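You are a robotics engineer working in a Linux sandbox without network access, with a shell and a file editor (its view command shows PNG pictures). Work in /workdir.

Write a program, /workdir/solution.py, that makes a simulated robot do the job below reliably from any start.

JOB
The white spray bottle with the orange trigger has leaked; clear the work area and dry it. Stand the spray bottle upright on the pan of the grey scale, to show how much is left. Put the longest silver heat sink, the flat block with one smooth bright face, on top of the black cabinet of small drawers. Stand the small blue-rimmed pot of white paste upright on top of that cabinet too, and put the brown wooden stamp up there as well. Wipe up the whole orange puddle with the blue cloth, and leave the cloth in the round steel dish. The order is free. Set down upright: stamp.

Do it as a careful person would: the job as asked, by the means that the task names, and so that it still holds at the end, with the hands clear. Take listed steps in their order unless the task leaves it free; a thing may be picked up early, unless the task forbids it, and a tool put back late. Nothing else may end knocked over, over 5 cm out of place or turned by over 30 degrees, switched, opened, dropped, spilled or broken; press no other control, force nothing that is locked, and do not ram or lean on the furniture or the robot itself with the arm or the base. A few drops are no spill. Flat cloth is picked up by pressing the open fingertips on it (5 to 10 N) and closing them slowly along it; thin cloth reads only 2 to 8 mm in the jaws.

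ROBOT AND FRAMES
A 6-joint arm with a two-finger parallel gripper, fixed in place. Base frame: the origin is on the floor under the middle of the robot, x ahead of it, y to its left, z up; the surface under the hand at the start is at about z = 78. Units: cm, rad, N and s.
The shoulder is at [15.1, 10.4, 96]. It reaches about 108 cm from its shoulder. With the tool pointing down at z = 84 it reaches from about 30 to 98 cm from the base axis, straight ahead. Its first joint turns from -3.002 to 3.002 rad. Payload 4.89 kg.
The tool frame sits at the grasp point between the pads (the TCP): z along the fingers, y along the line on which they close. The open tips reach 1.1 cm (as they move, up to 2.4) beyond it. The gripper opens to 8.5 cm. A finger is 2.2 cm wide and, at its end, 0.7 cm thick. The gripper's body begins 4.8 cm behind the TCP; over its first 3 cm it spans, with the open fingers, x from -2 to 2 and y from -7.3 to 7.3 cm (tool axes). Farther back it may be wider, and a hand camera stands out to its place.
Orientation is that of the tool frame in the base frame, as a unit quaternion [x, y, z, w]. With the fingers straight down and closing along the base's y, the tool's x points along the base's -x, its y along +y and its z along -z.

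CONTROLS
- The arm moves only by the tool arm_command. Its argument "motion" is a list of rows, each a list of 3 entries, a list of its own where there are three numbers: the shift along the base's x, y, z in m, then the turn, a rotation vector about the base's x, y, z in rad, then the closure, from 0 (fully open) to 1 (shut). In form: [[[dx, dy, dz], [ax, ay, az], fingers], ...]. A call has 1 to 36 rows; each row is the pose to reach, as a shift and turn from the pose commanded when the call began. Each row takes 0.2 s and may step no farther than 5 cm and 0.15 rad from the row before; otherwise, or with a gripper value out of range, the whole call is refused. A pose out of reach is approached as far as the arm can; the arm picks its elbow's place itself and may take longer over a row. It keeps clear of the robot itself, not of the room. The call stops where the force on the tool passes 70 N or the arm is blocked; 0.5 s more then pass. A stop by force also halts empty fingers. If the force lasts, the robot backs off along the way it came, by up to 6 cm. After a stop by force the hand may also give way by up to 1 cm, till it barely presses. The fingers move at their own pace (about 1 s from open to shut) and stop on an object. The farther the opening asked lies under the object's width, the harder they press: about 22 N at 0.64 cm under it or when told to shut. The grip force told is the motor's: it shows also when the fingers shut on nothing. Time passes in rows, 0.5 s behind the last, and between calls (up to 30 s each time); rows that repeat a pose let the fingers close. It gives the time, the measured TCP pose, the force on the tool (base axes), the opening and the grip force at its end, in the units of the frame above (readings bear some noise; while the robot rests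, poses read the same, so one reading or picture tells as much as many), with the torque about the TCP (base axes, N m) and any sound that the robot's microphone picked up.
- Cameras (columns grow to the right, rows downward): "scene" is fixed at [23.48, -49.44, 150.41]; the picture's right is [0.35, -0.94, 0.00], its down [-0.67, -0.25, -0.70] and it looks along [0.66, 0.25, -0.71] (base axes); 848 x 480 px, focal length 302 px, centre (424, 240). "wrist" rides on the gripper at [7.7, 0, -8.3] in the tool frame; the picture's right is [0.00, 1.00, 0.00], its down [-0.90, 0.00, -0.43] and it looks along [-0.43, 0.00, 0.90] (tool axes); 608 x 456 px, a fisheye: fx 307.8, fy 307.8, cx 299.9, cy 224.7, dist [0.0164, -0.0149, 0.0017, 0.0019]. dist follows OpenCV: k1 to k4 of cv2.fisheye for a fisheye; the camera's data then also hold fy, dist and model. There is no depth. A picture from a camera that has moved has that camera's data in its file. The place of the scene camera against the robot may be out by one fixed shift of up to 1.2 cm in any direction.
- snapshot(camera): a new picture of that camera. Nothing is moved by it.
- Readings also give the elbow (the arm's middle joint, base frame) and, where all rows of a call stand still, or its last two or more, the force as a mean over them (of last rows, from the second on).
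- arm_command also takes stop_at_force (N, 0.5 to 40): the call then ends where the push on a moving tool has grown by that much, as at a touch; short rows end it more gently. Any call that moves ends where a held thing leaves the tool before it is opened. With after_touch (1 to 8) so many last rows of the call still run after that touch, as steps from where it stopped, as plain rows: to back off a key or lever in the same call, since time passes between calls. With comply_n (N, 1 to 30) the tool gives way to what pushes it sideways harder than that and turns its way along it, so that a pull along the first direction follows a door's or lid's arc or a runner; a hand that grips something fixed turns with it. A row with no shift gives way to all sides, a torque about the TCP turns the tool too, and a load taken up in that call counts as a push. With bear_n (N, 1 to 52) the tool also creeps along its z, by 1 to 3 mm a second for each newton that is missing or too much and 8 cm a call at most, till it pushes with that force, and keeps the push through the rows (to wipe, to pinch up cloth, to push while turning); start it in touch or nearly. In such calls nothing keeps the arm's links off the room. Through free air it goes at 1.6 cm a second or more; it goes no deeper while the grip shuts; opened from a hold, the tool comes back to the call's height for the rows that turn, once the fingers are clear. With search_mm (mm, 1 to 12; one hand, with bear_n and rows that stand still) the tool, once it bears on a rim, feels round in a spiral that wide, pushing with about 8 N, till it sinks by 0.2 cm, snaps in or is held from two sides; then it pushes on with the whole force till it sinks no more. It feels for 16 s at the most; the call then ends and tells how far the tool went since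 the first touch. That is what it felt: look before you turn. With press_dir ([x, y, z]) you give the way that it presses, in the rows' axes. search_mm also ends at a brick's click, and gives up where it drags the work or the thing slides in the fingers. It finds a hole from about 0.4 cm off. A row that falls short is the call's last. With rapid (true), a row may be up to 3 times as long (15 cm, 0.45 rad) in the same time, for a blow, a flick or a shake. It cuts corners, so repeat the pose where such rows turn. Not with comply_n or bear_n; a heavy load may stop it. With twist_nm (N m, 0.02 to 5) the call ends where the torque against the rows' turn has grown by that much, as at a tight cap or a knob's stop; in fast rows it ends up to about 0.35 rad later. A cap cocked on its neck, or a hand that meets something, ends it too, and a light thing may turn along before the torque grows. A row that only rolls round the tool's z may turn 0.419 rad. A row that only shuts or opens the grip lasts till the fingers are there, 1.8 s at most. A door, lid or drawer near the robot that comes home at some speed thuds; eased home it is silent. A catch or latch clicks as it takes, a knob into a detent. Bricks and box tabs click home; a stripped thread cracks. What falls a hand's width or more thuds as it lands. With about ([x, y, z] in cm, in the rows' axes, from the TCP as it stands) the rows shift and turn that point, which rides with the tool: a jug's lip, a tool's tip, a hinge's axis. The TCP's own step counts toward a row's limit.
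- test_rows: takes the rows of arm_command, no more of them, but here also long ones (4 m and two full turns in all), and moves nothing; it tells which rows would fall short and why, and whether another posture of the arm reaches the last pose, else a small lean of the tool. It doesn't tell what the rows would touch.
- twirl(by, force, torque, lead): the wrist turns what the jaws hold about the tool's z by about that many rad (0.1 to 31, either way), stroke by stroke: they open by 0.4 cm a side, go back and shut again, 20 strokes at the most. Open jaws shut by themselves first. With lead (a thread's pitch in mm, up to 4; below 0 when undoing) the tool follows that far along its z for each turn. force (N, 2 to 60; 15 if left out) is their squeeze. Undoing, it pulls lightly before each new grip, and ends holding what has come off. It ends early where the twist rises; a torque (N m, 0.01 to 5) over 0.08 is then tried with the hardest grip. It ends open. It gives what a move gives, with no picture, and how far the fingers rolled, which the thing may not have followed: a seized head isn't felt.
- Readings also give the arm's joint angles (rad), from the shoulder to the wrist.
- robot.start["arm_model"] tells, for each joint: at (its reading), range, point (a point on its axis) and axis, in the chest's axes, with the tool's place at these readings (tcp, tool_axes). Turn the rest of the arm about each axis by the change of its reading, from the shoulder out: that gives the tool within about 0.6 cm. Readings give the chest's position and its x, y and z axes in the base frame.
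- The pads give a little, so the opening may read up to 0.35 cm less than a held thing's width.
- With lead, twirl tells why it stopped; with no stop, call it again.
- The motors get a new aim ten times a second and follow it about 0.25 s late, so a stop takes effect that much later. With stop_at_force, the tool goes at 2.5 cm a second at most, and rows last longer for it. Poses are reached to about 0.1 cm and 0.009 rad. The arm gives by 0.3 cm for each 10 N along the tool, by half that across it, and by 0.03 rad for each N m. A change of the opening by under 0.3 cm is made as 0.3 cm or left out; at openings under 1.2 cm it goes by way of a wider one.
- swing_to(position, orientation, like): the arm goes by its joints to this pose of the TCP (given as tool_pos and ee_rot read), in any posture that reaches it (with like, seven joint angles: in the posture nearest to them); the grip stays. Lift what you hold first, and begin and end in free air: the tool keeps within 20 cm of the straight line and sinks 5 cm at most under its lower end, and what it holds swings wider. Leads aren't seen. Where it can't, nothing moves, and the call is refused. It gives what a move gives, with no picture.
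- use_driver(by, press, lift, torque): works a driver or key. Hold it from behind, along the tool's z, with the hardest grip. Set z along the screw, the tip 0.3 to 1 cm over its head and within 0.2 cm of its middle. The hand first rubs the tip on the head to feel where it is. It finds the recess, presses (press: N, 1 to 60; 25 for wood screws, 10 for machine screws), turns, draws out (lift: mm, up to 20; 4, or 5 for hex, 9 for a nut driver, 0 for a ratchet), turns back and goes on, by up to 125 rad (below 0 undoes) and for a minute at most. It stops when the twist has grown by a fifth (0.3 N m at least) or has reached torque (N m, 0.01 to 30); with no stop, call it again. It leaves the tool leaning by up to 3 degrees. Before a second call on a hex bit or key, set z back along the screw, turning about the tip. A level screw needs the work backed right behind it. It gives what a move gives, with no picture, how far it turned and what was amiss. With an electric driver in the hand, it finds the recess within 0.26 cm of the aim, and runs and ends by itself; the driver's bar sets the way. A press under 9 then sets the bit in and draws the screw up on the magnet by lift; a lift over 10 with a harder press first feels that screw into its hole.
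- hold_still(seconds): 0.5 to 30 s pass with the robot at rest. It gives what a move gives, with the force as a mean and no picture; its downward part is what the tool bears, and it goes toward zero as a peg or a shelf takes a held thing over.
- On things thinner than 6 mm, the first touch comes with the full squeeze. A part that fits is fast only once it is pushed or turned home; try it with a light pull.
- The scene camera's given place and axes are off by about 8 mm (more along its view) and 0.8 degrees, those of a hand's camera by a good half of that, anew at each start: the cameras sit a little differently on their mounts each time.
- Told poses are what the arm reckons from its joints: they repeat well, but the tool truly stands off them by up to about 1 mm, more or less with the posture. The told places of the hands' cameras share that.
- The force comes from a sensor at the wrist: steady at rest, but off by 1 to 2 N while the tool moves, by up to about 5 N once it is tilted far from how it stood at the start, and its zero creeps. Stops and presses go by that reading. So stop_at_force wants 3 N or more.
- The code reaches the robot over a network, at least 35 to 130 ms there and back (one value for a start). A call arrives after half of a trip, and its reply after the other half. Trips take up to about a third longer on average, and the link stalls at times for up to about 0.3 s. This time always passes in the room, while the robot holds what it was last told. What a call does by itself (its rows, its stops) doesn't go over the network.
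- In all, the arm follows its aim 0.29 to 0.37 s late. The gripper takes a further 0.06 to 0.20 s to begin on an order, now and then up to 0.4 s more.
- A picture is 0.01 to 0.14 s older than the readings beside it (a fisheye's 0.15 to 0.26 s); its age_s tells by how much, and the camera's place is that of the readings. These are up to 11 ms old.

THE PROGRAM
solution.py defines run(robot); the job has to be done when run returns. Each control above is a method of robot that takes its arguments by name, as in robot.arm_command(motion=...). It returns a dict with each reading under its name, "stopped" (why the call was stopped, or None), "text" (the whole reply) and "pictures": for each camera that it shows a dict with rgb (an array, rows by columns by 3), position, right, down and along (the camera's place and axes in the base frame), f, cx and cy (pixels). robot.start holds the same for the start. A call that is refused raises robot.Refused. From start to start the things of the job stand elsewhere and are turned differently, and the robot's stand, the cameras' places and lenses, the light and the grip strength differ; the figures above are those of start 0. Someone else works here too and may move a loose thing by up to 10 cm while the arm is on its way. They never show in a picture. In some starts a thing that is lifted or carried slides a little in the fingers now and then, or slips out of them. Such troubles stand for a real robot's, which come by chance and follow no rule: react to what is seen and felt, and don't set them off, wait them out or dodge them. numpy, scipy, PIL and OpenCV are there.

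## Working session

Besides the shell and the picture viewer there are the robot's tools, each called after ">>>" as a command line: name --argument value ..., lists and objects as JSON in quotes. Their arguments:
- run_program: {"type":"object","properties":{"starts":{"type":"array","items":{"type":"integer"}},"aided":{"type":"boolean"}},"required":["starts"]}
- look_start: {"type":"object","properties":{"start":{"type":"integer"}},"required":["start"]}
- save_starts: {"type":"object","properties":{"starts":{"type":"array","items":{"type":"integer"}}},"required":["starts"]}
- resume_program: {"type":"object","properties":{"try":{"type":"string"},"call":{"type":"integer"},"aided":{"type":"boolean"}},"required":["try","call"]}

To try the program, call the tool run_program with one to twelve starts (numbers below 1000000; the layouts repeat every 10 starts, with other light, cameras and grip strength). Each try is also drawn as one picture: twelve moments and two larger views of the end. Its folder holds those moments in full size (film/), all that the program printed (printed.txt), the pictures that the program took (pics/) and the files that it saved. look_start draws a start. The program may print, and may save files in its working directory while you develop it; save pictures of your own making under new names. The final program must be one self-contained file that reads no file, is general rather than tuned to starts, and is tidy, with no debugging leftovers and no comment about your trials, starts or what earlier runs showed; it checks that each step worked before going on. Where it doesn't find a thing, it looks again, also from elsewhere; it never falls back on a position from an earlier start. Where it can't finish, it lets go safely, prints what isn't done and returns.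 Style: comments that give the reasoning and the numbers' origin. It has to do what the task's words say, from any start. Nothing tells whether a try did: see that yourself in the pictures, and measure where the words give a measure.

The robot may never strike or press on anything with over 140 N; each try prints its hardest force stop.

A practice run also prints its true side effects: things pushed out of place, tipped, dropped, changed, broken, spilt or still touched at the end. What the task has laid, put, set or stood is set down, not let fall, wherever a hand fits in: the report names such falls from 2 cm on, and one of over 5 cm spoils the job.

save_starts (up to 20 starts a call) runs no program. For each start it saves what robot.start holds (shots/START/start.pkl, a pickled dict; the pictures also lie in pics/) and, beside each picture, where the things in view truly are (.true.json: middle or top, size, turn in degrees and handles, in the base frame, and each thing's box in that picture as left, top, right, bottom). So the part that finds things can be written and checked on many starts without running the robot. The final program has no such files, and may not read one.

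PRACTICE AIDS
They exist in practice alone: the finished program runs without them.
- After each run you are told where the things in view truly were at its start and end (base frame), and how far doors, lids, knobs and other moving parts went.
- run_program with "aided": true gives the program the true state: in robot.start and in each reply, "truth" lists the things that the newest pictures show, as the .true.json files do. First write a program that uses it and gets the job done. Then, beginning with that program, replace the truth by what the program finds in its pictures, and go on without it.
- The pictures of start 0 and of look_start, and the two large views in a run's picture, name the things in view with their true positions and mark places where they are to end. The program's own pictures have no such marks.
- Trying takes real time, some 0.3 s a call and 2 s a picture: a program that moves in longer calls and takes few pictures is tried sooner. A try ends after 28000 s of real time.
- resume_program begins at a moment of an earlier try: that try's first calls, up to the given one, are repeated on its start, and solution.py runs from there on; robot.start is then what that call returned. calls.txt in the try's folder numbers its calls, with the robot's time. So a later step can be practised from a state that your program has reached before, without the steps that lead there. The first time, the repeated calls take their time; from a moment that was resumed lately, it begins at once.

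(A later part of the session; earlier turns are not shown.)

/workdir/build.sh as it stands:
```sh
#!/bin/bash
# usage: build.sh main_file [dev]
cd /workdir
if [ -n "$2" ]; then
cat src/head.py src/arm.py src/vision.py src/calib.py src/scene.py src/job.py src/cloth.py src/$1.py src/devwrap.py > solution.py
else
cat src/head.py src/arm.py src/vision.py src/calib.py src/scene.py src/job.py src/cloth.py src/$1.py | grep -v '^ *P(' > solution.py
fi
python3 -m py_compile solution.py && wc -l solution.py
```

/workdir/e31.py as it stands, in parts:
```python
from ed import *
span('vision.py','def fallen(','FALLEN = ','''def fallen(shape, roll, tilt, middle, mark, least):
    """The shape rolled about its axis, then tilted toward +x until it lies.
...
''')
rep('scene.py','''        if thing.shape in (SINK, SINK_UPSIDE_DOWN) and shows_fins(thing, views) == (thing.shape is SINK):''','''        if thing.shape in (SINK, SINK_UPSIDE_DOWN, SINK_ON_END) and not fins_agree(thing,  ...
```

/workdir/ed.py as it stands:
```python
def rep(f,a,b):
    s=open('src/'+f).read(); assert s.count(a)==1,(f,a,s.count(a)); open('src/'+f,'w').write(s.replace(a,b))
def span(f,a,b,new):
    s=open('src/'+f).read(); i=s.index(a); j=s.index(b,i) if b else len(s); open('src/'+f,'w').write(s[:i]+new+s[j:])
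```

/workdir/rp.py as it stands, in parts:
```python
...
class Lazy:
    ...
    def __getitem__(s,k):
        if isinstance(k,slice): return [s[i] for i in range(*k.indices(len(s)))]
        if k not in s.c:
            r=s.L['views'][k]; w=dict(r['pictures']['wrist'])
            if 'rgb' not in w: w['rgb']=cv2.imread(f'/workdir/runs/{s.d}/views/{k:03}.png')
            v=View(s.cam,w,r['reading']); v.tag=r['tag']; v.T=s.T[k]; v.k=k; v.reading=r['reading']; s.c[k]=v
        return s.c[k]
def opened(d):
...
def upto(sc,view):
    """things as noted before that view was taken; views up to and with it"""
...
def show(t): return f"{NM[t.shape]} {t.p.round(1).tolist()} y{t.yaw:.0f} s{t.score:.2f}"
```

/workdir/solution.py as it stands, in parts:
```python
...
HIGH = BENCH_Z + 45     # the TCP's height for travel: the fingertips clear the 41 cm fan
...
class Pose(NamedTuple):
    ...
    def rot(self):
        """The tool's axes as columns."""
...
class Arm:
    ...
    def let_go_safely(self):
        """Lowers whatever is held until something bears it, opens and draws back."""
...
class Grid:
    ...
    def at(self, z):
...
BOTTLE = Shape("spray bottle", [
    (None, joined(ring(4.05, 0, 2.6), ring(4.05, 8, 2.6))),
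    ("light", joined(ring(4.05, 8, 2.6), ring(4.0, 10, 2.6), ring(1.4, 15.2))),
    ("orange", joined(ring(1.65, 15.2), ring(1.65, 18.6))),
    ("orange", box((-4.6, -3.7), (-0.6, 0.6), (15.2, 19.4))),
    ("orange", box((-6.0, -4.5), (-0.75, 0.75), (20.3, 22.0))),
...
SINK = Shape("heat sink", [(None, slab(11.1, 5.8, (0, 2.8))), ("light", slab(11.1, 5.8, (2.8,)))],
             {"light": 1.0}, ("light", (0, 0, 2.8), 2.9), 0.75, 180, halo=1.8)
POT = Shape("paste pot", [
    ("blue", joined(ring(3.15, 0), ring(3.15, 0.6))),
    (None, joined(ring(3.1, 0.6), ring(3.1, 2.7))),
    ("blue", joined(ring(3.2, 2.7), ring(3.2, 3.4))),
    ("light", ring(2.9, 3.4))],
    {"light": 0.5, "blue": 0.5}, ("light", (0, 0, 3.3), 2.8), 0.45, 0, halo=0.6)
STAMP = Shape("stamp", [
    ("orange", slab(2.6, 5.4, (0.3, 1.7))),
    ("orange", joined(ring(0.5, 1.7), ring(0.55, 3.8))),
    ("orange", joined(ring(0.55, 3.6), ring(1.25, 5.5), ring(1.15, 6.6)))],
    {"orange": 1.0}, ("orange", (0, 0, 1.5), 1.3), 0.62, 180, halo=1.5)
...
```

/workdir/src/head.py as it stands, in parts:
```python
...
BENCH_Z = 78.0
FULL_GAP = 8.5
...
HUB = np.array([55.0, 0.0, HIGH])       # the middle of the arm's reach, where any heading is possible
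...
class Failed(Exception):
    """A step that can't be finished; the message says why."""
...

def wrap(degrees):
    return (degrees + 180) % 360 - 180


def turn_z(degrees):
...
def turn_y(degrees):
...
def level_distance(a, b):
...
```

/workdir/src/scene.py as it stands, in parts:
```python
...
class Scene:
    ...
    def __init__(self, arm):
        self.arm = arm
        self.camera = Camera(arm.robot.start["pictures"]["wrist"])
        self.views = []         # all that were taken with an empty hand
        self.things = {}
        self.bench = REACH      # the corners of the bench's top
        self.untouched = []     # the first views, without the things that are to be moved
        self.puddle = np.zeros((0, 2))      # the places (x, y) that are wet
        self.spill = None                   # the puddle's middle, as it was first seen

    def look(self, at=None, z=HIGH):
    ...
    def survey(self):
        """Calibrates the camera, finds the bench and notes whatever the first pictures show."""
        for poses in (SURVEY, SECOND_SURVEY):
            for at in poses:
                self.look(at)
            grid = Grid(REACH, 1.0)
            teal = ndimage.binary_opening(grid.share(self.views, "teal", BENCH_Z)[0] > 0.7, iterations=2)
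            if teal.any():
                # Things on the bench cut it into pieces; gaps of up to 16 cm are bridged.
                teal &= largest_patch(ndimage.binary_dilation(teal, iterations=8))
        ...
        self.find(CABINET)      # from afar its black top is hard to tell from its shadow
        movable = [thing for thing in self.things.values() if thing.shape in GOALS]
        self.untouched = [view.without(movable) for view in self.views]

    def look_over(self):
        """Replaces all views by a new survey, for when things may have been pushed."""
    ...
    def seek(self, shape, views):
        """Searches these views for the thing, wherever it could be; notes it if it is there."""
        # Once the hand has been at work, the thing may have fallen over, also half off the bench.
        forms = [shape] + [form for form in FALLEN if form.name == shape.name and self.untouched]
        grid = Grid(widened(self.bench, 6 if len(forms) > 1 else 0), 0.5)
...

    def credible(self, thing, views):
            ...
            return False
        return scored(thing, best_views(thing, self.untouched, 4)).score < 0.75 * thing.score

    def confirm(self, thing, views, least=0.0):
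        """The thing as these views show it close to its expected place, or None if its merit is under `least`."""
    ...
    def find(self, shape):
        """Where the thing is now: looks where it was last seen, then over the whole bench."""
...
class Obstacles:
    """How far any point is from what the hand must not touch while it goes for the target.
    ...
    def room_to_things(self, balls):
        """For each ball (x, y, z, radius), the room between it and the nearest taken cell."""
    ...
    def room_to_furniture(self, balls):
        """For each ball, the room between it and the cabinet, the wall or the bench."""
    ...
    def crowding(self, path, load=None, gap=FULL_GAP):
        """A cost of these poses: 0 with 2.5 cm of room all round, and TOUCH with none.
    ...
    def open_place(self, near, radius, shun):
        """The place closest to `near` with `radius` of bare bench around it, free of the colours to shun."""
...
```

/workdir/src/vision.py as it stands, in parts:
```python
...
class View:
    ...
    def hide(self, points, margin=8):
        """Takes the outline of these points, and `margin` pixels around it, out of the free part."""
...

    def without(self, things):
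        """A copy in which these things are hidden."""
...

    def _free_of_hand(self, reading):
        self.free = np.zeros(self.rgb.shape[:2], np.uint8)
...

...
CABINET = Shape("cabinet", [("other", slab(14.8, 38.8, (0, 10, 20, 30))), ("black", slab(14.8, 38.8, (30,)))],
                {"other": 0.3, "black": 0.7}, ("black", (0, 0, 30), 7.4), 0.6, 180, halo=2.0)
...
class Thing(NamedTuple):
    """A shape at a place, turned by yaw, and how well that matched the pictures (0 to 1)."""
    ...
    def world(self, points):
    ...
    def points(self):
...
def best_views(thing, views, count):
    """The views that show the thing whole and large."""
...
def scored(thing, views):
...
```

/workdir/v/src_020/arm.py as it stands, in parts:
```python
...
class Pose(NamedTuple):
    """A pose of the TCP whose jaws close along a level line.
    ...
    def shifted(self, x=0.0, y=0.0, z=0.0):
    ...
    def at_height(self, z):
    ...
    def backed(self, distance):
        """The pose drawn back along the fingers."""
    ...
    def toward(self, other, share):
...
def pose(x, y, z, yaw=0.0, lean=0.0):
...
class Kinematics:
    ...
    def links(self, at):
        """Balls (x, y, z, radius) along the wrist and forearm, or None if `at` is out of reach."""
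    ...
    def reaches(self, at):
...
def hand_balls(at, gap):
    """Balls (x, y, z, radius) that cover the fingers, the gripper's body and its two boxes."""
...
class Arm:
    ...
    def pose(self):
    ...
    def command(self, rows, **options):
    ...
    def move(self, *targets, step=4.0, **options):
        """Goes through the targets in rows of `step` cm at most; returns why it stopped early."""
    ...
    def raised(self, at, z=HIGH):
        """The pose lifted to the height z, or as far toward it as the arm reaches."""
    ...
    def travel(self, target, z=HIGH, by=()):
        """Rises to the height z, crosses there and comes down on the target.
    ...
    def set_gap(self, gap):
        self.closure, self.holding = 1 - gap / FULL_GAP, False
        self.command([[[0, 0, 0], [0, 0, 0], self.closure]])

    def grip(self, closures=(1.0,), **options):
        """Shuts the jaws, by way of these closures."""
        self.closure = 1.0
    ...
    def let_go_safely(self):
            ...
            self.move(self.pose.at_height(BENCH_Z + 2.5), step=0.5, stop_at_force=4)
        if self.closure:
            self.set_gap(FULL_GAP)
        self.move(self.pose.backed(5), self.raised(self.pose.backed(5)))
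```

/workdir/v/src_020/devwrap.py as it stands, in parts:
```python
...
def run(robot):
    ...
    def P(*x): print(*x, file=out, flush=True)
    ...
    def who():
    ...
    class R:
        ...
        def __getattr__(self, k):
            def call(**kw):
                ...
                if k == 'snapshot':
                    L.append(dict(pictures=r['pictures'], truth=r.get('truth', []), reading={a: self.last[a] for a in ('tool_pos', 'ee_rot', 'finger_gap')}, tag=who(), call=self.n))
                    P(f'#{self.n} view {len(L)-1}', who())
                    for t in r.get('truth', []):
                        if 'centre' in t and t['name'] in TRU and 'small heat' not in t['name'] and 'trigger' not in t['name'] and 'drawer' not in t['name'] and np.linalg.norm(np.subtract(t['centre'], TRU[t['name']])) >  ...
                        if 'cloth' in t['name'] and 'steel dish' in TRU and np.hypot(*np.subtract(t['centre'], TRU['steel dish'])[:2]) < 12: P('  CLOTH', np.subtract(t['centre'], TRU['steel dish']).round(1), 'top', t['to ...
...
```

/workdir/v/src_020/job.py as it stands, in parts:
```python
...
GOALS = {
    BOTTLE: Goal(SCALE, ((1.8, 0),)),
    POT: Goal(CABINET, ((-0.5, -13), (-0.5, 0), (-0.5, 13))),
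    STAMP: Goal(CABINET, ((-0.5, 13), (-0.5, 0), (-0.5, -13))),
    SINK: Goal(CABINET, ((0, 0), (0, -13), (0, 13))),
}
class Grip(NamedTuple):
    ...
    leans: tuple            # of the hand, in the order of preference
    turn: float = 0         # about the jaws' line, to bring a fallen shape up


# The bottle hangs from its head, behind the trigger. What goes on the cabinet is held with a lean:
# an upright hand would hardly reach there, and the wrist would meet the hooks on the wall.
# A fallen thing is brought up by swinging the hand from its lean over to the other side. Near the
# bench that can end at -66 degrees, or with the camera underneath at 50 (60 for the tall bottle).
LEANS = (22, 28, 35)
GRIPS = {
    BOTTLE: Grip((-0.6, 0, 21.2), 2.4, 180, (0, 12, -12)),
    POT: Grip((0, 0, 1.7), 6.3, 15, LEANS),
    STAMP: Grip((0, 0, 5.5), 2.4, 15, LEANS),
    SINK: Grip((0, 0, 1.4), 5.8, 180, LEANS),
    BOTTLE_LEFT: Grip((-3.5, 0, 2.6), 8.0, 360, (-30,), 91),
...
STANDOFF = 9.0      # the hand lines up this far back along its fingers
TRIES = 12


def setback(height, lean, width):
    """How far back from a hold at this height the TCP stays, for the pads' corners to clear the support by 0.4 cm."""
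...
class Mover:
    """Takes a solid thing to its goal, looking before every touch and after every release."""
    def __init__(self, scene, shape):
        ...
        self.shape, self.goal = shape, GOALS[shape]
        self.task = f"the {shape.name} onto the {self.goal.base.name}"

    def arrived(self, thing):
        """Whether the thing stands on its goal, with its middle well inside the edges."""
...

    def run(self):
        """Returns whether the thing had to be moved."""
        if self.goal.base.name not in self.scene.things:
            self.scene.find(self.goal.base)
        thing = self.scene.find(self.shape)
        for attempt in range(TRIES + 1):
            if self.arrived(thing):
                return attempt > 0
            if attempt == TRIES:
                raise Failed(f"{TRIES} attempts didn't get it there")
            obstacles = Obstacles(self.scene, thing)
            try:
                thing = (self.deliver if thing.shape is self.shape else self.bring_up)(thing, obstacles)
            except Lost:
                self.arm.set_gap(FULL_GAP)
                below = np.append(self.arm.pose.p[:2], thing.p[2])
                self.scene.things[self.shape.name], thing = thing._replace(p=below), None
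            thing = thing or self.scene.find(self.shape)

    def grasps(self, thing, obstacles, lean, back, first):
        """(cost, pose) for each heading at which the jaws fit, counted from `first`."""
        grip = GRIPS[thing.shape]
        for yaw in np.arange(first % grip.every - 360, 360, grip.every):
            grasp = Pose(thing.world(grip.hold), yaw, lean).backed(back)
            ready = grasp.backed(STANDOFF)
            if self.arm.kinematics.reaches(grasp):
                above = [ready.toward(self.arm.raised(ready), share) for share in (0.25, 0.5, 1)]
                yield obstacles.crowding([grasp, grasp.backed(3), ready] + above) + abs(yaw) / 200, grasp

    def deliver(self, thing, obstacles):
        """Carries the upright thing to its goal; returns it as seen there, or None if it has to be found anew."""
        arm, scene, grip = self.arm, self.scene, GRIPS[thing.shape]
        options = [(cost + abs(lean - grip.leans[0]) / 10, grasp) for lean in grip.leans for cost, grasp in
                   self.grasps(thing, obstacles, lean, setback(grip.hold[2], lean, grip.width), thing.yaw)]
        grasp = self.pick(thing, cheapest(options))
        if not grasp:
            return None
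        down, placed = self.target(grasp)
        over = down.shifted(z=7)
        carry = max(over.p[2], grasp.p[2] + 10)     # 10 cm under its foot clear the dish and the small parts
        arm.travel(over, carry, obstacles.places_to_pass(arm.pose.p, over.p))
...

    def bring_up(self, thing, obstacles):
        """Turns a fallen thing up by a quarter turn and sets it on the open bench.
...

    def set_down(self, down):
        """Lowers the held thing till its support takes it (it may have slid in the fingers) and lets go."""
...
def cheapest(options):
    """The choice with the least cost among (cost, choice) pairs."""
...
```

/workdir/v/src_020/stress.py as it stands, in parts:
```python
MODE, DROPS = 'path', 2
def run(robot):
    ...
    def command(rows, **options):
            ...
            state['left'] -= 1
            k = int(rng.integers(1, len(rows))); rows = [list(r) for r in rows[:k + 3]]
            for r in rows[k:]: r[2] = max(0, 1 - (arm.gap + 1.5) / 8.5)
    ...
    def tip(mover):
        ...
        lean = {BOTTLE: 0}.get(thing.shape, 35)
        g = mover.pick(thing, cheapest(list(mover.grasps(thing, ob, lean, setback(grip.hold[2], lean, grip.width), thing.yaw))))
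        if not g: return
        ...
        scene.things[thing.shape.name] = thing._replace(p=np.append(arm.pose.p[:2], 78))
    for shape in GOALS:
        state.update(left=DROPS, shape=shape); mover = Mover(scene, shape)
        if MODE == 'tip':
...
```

```bash
cd /workdir && cat > e32.py <<'E'
from ed import *
rep('scene.py','''        self.untouched = []     # the first views, without the things that are to be moved
''','''        self.untouched = {}     # for each thing's name, the first views with that thing hidden
''')
rep('scene.py','''        movable = [thing for thing in self.things.values() if thing.shape in GOALS]
        self.untouched = [view.without(movable) for view in self.views]
''','''        self.untouched = {name: [view.without(thing) for view in self.views] for name, thing in self.things.items()}
''')
rep('scene.py','best_views(thing, self.untouched, 4)).score','best_views(thing, self.untouched.get(thing.shape.name, []), 4)).score')
rep('scene.py','''        return scored(thing, best_views(thing, self.untouched.get(thing.shape.name, []), 4)).score < 0.75 * thing.score''',
'''        before = best_views(thing, self.untouched.get(thing.shape.name, []), 4)
        return scored(thing, before).score < 0.75 * thing.score''')
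rep('scene.py','if form.name == shape.name and self.untouched]','if form.name == shape.name and form.name in self.untouched]')
span('vision.py','    def without(','    def _free_of_hand','''    def without(self, thing):
        """A copy in which this thing is hidden."""
        view = copy.copy(self)
        view.free = self.free.copy()
        view.hide(thing.points, 3)
        return view

''')
rep('job.py','''    turn: float = 0         # about the jaws' line, to bring a fallen shape up

''','''    turn: float = 0         # about the jaws' line, to bring a fallen shape up

    @property
    def opening(self):
        """1.5 cm to either side cover the error of its place; wider jaws would meet its neighbours sooner."""
        return min(self.width + 3.0, FULL_GAP)

''')
rep('job.py','TRIES = 12\n','TRIES = 12\nMISSES = 3\n')
rep('job.py','''        self.task = f"the {shape.name} onto the {self.goal.base.name}"
''','''        self.task = f"the {shape.name} onto the {self.goal.base.name}"
        self.missed = []        # the grasps that met something else, or shut on the wrong width
''')
span('job.py','    def run(self):','    def deliver(','''    def run(self):
        """Returns whether the thing had to be moved."""
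        scene, name = self.scene, self.shape.name
        if self.goal.base.name not in scene.things:
            scene.find(self.goal.base)
        thing, fell, misses = scene.find(self.shape), False, 0
        for attempt in range(TRIES + 1):
            if self.arrived(thing) and not fell:        # what fell onto its goal hasn't been set down yet
                return attempt > 0
            if attempt == TRIES or misses == MISSES:
                raise Failed(f"{attempt} attempts didn't get it there")
            try:
                step = self.deliver if thing.shape is self.shape else self.bring_up
                thing, fell = step(thing, Obstacles(scene, thing)), False
            except (Lost, Missed) as trouble:
                self.arm.set_gap(FULL_GAP)
                if isinstance(trouble, Lost):
                    scene.things[name], fell = thing._replace(p=np.append(self.arm.pose.p[:2], thing.p[2])), True
                else:
                    misses += 1
                scene.look_over()
                scene.seek(self.shape, scene.views)
                thing = None
            thing = thing or scene.find(self.shape)

    def way_in(self, grasp):
        """The poses by which the hand comes to a grasp, from there outward."""
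        ready = grasp.backed(STANDOFF)
        return [grasp, grasp.backed(3)] + [ready.toward(self.arm.raised(ready), share) for share in (0, 0.25, 0.5, 1)]

    def grasps(self, thing, obstacles, lean, back, first):
        """(cost, pose) for each heading at which the jaws fit, counted from `first`."""
        grip = GRIPS[thing.shape]
        for yaw in np.arange(first % grip.every - 360, 360, grip.every):
            grasp = Pose(thing.world(grip.hold), yaw, lean).backed(back)
            if self.arm.kinematics.reaches(grasp):
                # Fingers that come down within 2 cm of where they missed before are likely to miss again.
                tips = hand_balls(grasp, grip.opening)[:, :3]
                again = sum(cdist(tips, hand_balls(missed, grip.opening)[:, :3]).min(1)[-12:].mean() < 2
                            for missed in self.missed)
                yield obstacles.crowding(self.way_in(grasp), gap=grip.opening) + abs(yaw) / 200 + 5 * again, grasp

''')
rep('job.py','grasp = self.pick(thing, cheapest(options))','grasp = self.pick(thing, cheapest(options), obstacles)')
span('job.py','    def bring_up(','    def set_down(','''    def swings(self, thing, obstacles, lean, turn):
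        """The two best grasps at this lean for turning a fallen thing by `turn`.

        Each comes with its cost, and with the hand's pose after the turn, over the origin.
        """
        grip = GRIPS[thing.shape]
        after = lean - math.copysign(turn, lean)
        height = -((thing.points - thing.world(grip.hold)) @ turn_z(thing.yaw) @ turn_y(turn))[:, 2].min()
        back = max(setback(grip.hold[2], lean, grip.width), setback(height, after, grip.width))
        # The shape's +x goes up. So the hand heads that way if it swings forward, else the other way.
        firsts = [thing.yaw + 180 * (lean > 0)] if turn else [thing.yaw, thing.yaw + 180]
        grasps = [option for first in firsts for option in self.grasps(thing, obstacles, lean, back, first)]
        return [(cost, grasp, pose(0, 0, height, 0, after).backed(back))
                for cost, grasp in sorted(grasps, key=lambda option: option[0])[:2] if cost < math.inf]

    def bring_up(self, thing, obstacles):
        """Turns a fallen thing up by a quarter turn and sets it on the open bench.

        Where it lies too close to something for that, it is first laid there the right way round.
        """
        grip = GRIPS[thing.shape]
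        place = obstacles.open_place((thing.p + HUB) / 2, 9, shun=("orange", "cloth"))

        def next_cost(yaw):
            laid = Thing(thing.shape, place - turn_z(yaw) @ (grip.hold[0], 0, 0), yaw)
            return min([12] + [4 + swing[0] for lean in grip.leans
                               for swing in self.swings(laid, obstacles, lean, grip.turn)])

        options, headings = [], range(-180, 181, 30)
        later = [next_cost(yaw) for yaw in headings]
        for lean, turn in [(lean, grip.turn) for lean in grip.leans] + [(lean, 0) for lean in (0, 25, -25, 45)]:
            for cost, grasp, turned in self.swings(thing, obstacles, lean, turn):
                load = np.column_stack([(thing.points[::5] - grasp.p) @ grasp.rot, np.zeros(len(thing.points[::5]))])
                carry = max(grasp.p[2], BENCH_Z + turned.p[2]) + 12
                for yaw in headings:
                    down = Pose(place + turn_z(yaw) @ turned.p, yaw, turned.lean)
                    start, end = grasp.backed(5).at_height(carry), down.at_height(carry)
                    away = down.backed(STANDOFF)
                    total = (cost + obstacles.crowding([start.toward(end, k / 6) for k in range(7)], load, grip.width)
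                             + obstacles.crowding([down, away, away.shifted(z=12)]) + abs(yaw - grasp.yaw) / 200)
                    if not turn:
                        total += np.interp(wrap(thing.yaw + yaw - grasp.yaw), headings, later)
                    options.append((total, (grasp, down, carry)))
        grasp, down, carry = cheapest(options)
        if self.pick(thing, grasp, obstacles):
            self.arm.travel(down.shifted(z=7), carry)
            self.scene.things[self.shape.name] = Thing(self.shape, place)
            self.set_down(down)

    def pick(self, thing, grasp, obstacles):
        """Lifts the thing off its support; returns the grasp, or None if it isn't as expected."""
        arm, scene, grip = self.arm, self.scene, GRIPS[thing.shape]
        # Someone may move it while the hand is on its way, so look from above and again from close by.
        arm.travel(self.way_in(grasp)[-1])
        for near in (False, True):
            ready = grasp.backed(STANDOFF)
            if near:
                tight = obstacles.crowding(self.way_in(grasp)[2:]) > obstacles.TOUCH - 1.5      # under 0.5 cm
                if arm.move(ready, **(dict(step=0.5, stop_at_force=10) if tight else {})):
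                    self.miss(grasp, arm.pose.shifted(z=3))
            seen = scene.confirm(thing, [scene.look()], -0.3)       # it has been told apart; this is about its place
            turn = wrap(2 * (seen.yaw - thing.yaw)) / 2 if seen else 0
            if not seen or level_distance(seen.p, thing.p) > 1.5 or abs(turn) > 15:
                return None
            thing, grasp = seen, Pose(seen.p + turn_z(turn) @ (grasp.p - thing.p), grasp.yaw + turn, grasp.lean)
        arm.set_gap(grip.opening)
        if arm.move(grasp.backed(5), grasp, step=0.5, stop_at_force=10) and arm.pose.p[2] > grasp.p[2] + 0.4:
            self.miss(grasp, ready)
        arm.grip()
        if abs(arm.gap - grip.width) > 0.7:
            arm.set_gap(grip.opening)
            self.miss(grasp, ready)
        # Close to the cabinet the drawers' handles overhang the thing: draw it out from under them.
        clear, cabinet = grasp.shifted(z=0.5), scene.things[CABINET.name]
        x, y, z = ((thing.points - cabinet.p) @ turn_z(cabinet.yaw)).T
        if z.min() < 1 and abs(y).min() < 20 and x.max() < -7:
            clear = clear._replace(p=clear.p - max(0.0, x.max() + 11) * turn_z(cabinet.yaw)[:, 0])
        arm.move(grasp.shifted(z=0.5), clear, clear.backed(5), step=1)
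        return grasp

    def miss(self, grasp, retreat):
        self.missed.append(grasp)
        self.arm.move(retreat, step=2)
        raise Missed

''')
rep('head.py','''def wrap(degrees):''','''class Missed(Exception):
    """The fingers have met something else than what they were to take."""


def wrap(degrees):''')
rep('arm.py','''        self.closure, self.holding = 1 - gap / FULL_GAP, False
        self.command([[[0, 0, 0], [0, 0, 0], self.closure]])
''','''        closure, self.holding = 1 - gap / FULL_GAP, False
        if closure != self.closure:
            self.closure = closure
            self.command([[[0, 0, 0], [0, 0, 0], closure]])
''')
rep('arm.py','''        if self.closure:
            self.set_gap(FULL_GAP)
''','''        self.set_gap(FULL_GAP)
''')
E
python3 e32.py; grep -n 'def hand_balls' -A12 src/arm.py | head -14; cat > t27.py <<'E'
# planner check on ordinary runs: chosen grasps, their room and cost
from rp import *
import glob
for d in sys.argv[1:]:
    sc,V=opened(d); out=[]
    for sh in GOALS:
        th=sc.things[sh.name]; m=Mover(sc,sh); ob=Obstacles(sc,th); g=GRIPS[sh]
        opts=[(c+abs(l-g.leans[0])/10,gr) for l in g.leans for c,gr in m.grasps(th,ob,l,setback(g.hold[2],l,g.width),th.yaw)]
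        c,gr=min(opts,key=lambda o:o[0]); b=np.vstack([sc.arm.kinematics.links(a) for a in m.way_in(gr)]+[hand_balls(a,g.opening) for a in m.way_in(gr)])
        out.append(f"{sh.name[-4:]} {th.score:.2f} c{c:.1f} n{sum(o[0]<math.inf for o in opts)} F{ob.room_to_furniture(b).min():.1f} T{ob.room_to_things(b).min():.1f} up{ob.crowding(m.way_in(gr)[2:]):.1f}")
        del sc.things[sh.name]
    print(d[-2:],' | '.join(out))
E
(python3 t27.py 017_start3{0,1,2,3,4} > /tmp/a.txt 2>&1 & python3 t27.py 017_start3{5,6,7,8,9} > /tmp/b.txt 2>&1; wait; cat /tmp/a.txt /tmp/b.txt)
```

```text
108:def hand_balls(at, gap):
109-    """Balls (x, y, z, radius) that cover the fingers, the gripper's body and its two boxes."""
110-    half, tip = gap / 2, tip_reach(gap)
111-    balls = [(0, 0, -z, 4.0) for z in (11, 14, 17, 20)]
112-    balls += [(0, 0, -7, 2.6), (8.4, 0, -11, 3.0), (-4, 0, -11.5, 2.2)]
113-    for s in (-1, 1):
114-        balls += [(x, s * (half + 0.4), z, 0.6) for x in (-0.6, 0.6) for z in (tip - 0.6, tip - 2.0)]
115-        balls += [(0, s * (half + 1.2), tip - 4.3, 1.5), (0, s * (3.2 + 0.55 * half), -5.8, 2.0)]
116-    balls = np.array(balls, float)
117-    balls[:, :3] = at.p + balls[:, :3] @ at.rot.T
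118-    return balls
119-
120-
30 ttle 0.80 c0.2 n6 F21.9 T16.6 up0.0 |  pot 0.73 c0.0 n57 F4.0 T5.3 up0.0 | tamp 0.80 c0.3 n48 F6.1 T2.0 up0.3 | sink 0.97 c7.0 n5 F4.1 T-0.7 up0.0
31 ttle 0.78 c0.3 n6 F21.9 T16.4 up0.0 |  pot 0.66 c0.7 n12 F1.5 T0.9 up0.0 | tamp 0.81 c0.2 n54 F6.1 T2.3 up0.2 | sink 0.97 c0.7 n6 F4.1 T4.0 up0.0
32 ttle 0.79 c0.2 n6 F21.9 T14.1 up0.0 |  pot 0.80 c0.0 n50 F4.0 T3.9 up0.0 | tamp 0.86 c0.1 n60 F6.1 T2.1 up0.2 | sink 0.96 c11.0 n5 F3.8 T-1.3 up0.2
33 ttle 0.74 c0.2 n6 F21.9 T14.0 up0.0 |  pot 0.70 c0.5 n9 F1.4 T1.0 up0.0 | tamp 0.82 c0.1 n57 F6.1 T2.4 up0.1 | sink 0.95 c0.4 n6 F4.1 T9.1 up0.0
34 ttle 0.81 c0.4 n6 F21.9 T15.2 up0.0 |  pot 0.78 c0.0 n39 F4.0 T6.6 up0.0 | tamp 0.81 c0.1 n54 F6.1 T2.5 up0.0 | sink 0.93 c0.8 n6 F4.1 T1.3 up0.0
35 ttle 0.75 c0.0 n6 F21.9 T14.7 up0.0 |  pot 0.79 c0.2 n55 F4.0 T3.0 up0.0 | tamp 0.81 c0.2 n57 F6.1 T2.8 up0.0 | sink 0.99 c2.1 n6 F3.8 T1.5 up0.0
36 ttle 0.80 c0.4 n6 F21.9 T15.6 up0.0 |  pot 0.76 c0.0 n25 F3.8 T3.2 up0.0 | tamp 0.80 c0.3 n54 F6.1 T2.4 up0.0 | sink 0.98 c1.5 n6 F4.0 T1.1 up0.0
37 ttle 0.75 c0.3 n6 F21.9 T14.7 up0.0 |  pot 0.79 c0.1 n49 F4.0 T11.2 up0.0 | tamp 0.84 c0.1 n57 F6.1 T2.3 up0.0 | sink 0.97 c22.7 n5 F3.8 T-4.4 up8.7
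38 ttle 0.76 c0.3 n3 F21.9 T14.7 up0.0 |  pot 0.80 c0.5 n27 F3.3 T1.1 up0.0 | tamp 0.81 c0.4 n54 F6.1 T1.6 up1.3 | sink 0.93 c4.9 n6 F4.1 T0.0 up0.0
39 ttle 0.79 c0.1 n6 F21.9 T14.9 up0.0 |  pot 0.77 c0.0 n33 F4.0 T3.5 up0.0 | tamp 0.82 c0.2 n53 F6.1 T2.3 up0.2 | sink 0.98 c0.6 n6 F4.1 T1.2 up0.0
```

```bash
cd /workdir && cat > e33.py <<'E'
from ed import *
rep('job.py','''                tips = hand_balls(grasp, grip.opening)[:, :3]
                again = sum(cdist(tips, hand_balls(missed, grip.opening)[:, :3]).min(1)[-12:].mean() < 2
                            for missed in self.missed)
''','''                again = sum(cdist(grip.fingers(grasp), grip.fingers(missed)).min(1).max() < 2 for missed in self.missed)
''')
rep('job.py','''        return min(self.width + 3.0, FULL_GAP)
''','''        return min(self.width + 3.0, FULL_GAP)

    def fingers(self, at):
        """Where the two open fingers are at this pose."""
        return at.p + np.outer((-0.5, 0.5), self.opening * at.rot[:, 1])
''')
rep('devwrap.py',"L.append(dict(pictures=r['pictures'],","w = dict(r['pictures']['wrist']); cv2.imwrite(f'w{len(L):03}.png', w.pop('rgb'))\n                    L.append(dict(pictures={'wrist': w},")
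rep('devwrap.py',"P(f'#{self.n} view {len(L)-1}', who())","P(f'#{self.n} view {len(L)-1}', who())\n                    if len(L) % 20 == 0: pickle.dump(dict(start=dict(robot.start), views=L), open('log.pkl', 'wb'))")
rep('devwrap.py',"and 'drawer' not in t['name']","and 'drawer' not in t['name'] and 'resistor' not in t['name']")
rep('stress.py',"k = int(rng.integers(1, len(rows)))","k = int(rng.integers(1, min(len(rows), 14)))")
rep('stress.py',"lean, grip.width), thing.yaw))))","lean, grip.width), thing.yaw))), ob)")
span('stress.py',"    for shape in GOALS:\n        state","",'''    movers = [Mover(scene, shape) for shape in GOALS]; redo = []
    for again in (0, 1):
      for mover in (list(redo) if again else movers):
        shape = mover.shape; state.update(left=0 if again else DROPS, shape=shape)
        if MODE == 'tip' and not again:
            try: tip(mover)
            except (Lost, Missed): arm.set_gap(FULL_GAP)
            except Failed as error: P('  tip failed', error); arm.let_go_safely()
            scene.look_over(); scene.seek(shape, scene.views)
        try: mover.run()
        except (Failed, robot.Refused) as error:
            P('  FAILED', shape.name, error); print('FAILED', again, shape.name, error); arm.let_go_safely(); redo.append(mover)
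    arm.travel(pose(45, 25, HIGH))
''')
E
python3 e33.py && sed -i "s#if 'rgb' not in w: w\['rgb'\]=cv2.imread(f'/workdir/runs/{s.d}/views/{k:03}.png')#if 'rgb' not in w: w['rgb']=cv2.imread(f'/workdir/runs/{s.d}/'+('views/' if s.d<'020' else 'w')+f'{k:03}.png')#" rp.py && ./build.sh stress dev && python3 -m pyflakes solution.py 2>/dev/null | head; cat > t28.py <<'E'
# dry run of bring_up's planning on recorded fallen states
from rp import *
class Stop(Exception): pass
for d,k,sh in (('019_start0',54,STAMP),('019_start0',60,STAMP),('019_start3',112,STAMP),('019_start5',15,BOTTLE),('019_start7',15,BOTTLE),('019_start7',67,STAMP),('019_start7',47,POT),('019_start4',67,SINK),('019_start8',169,SINK),('019_start8',15,BOTTLE),('019_start7',87,SINK)):
    sc,V=opened(d); upto(sc,k); t=sc.seek(sh,V[k:k+2]); m=Mover(sc,sh); t0=time.time()
    import builtins; ch=cheapest
    def spy(o):
        o=list(o); c,(g,dn,cy)=min(o,key=lambda x:x[0],default=(math.inf,(None,)*3)); print(d[-6:],k,show(t),'cost',round(c,1),g and (g.p.round(),round(g.yaw),g.lean,'->',dn.p.round(),dn.yaw,dn.lean),f'{time.time()-t0:.1f}s'); raise Stop
    Mover.bring_up.__globals__['cheapest']=spy
    try: m.bring_up(t,Obstacles(sc,t))
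    except Stop: pass
    Mover.bring_up.__globals__['cheapest']=ch
E
python3 t28.py 2>&1 | sed 's/array//g; s/np.float64//g; s/, /,/g'
```

```text
1558 solution.py
start0 54 STAMP_ON_EDGE [66.1,8.5,78.0] y-9 s0.86 cost 5.7 (([68., 8.,81.]),-9,25,'->',([64.,10.,81.]),-150,25.0) 0.5s
start0 60 STAMP_ON_EDGE [66.5,16.8,78.0] y-2 s0.87 cost 4.9 (([69.,17.,81.]),-2,0,'->',([63., 9.,81.]),90,0.0) 0.5s
start3 112 STAMP_FLAT [98.2,11.1,108.0] y-15 s0.84 cost 19.8 (([ 99., 11.,111.]),-15,45,'->',([74., 6.,81.]),-30,45.0) 0.5s
start5 15 BOTTLE_LEFT [46.9,-19.6,78.0] y140 s0.61 cost 4.9 (([ 50.,-22., 81.]),-40,0,'->',([ 48.,-15., 81.]),-60,0.0) 0.5s
start7 15 BOTTLE_RIGHT [45.9,-43.0,78.0] y123 s0.72 cost 9.1 (([ 48.,-46., 81.]),-57,0,'->',([ 51.,-11., 81.]),-60,0.0) 0.5s
start7 67 STAMP_FLAT [67.5,39.6,78.0] y-34 s0.83 cost 17.7 (([68.,39.,81.]),-34,45,'->',([63.,18.,81.]),90,45.0) 0.5s
start7 47 POT_ON_SIDE [69.8,-12.3,78.0] y-112 s0.68 cost 20.3 (([ 69.,-13., 82.]),-112,-45,'->',([62., 1.,81.]),-90,45.0) 0.5s
start4 67 SINK_ON_END [80.4,-0.6,78.0] y-87 s0.66 cost inf None 0.4s
start8 169 SINK_ON_SIDE [45.5,-17.3,78.0] y27 s0.86 cost 0.6 (([ 45.,-17., 82.]),27,-40,'->',([50.,-9.,84.]),-60,50.0) 0.7s
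start8 15 BOTTLE_RIGHT [58.3,-47.0,78.0] y-171 s0.75 cost 1.8 (([ 62.,-47., 81.]),-171,-30,'->',([57.,-5.,86.]),-60,61.0) 0.6s
start7 87 SINK_UPSIDE_DOWN [70.9,-3.5,78.0] y85 s0.82 cost inf None 0.5s
```

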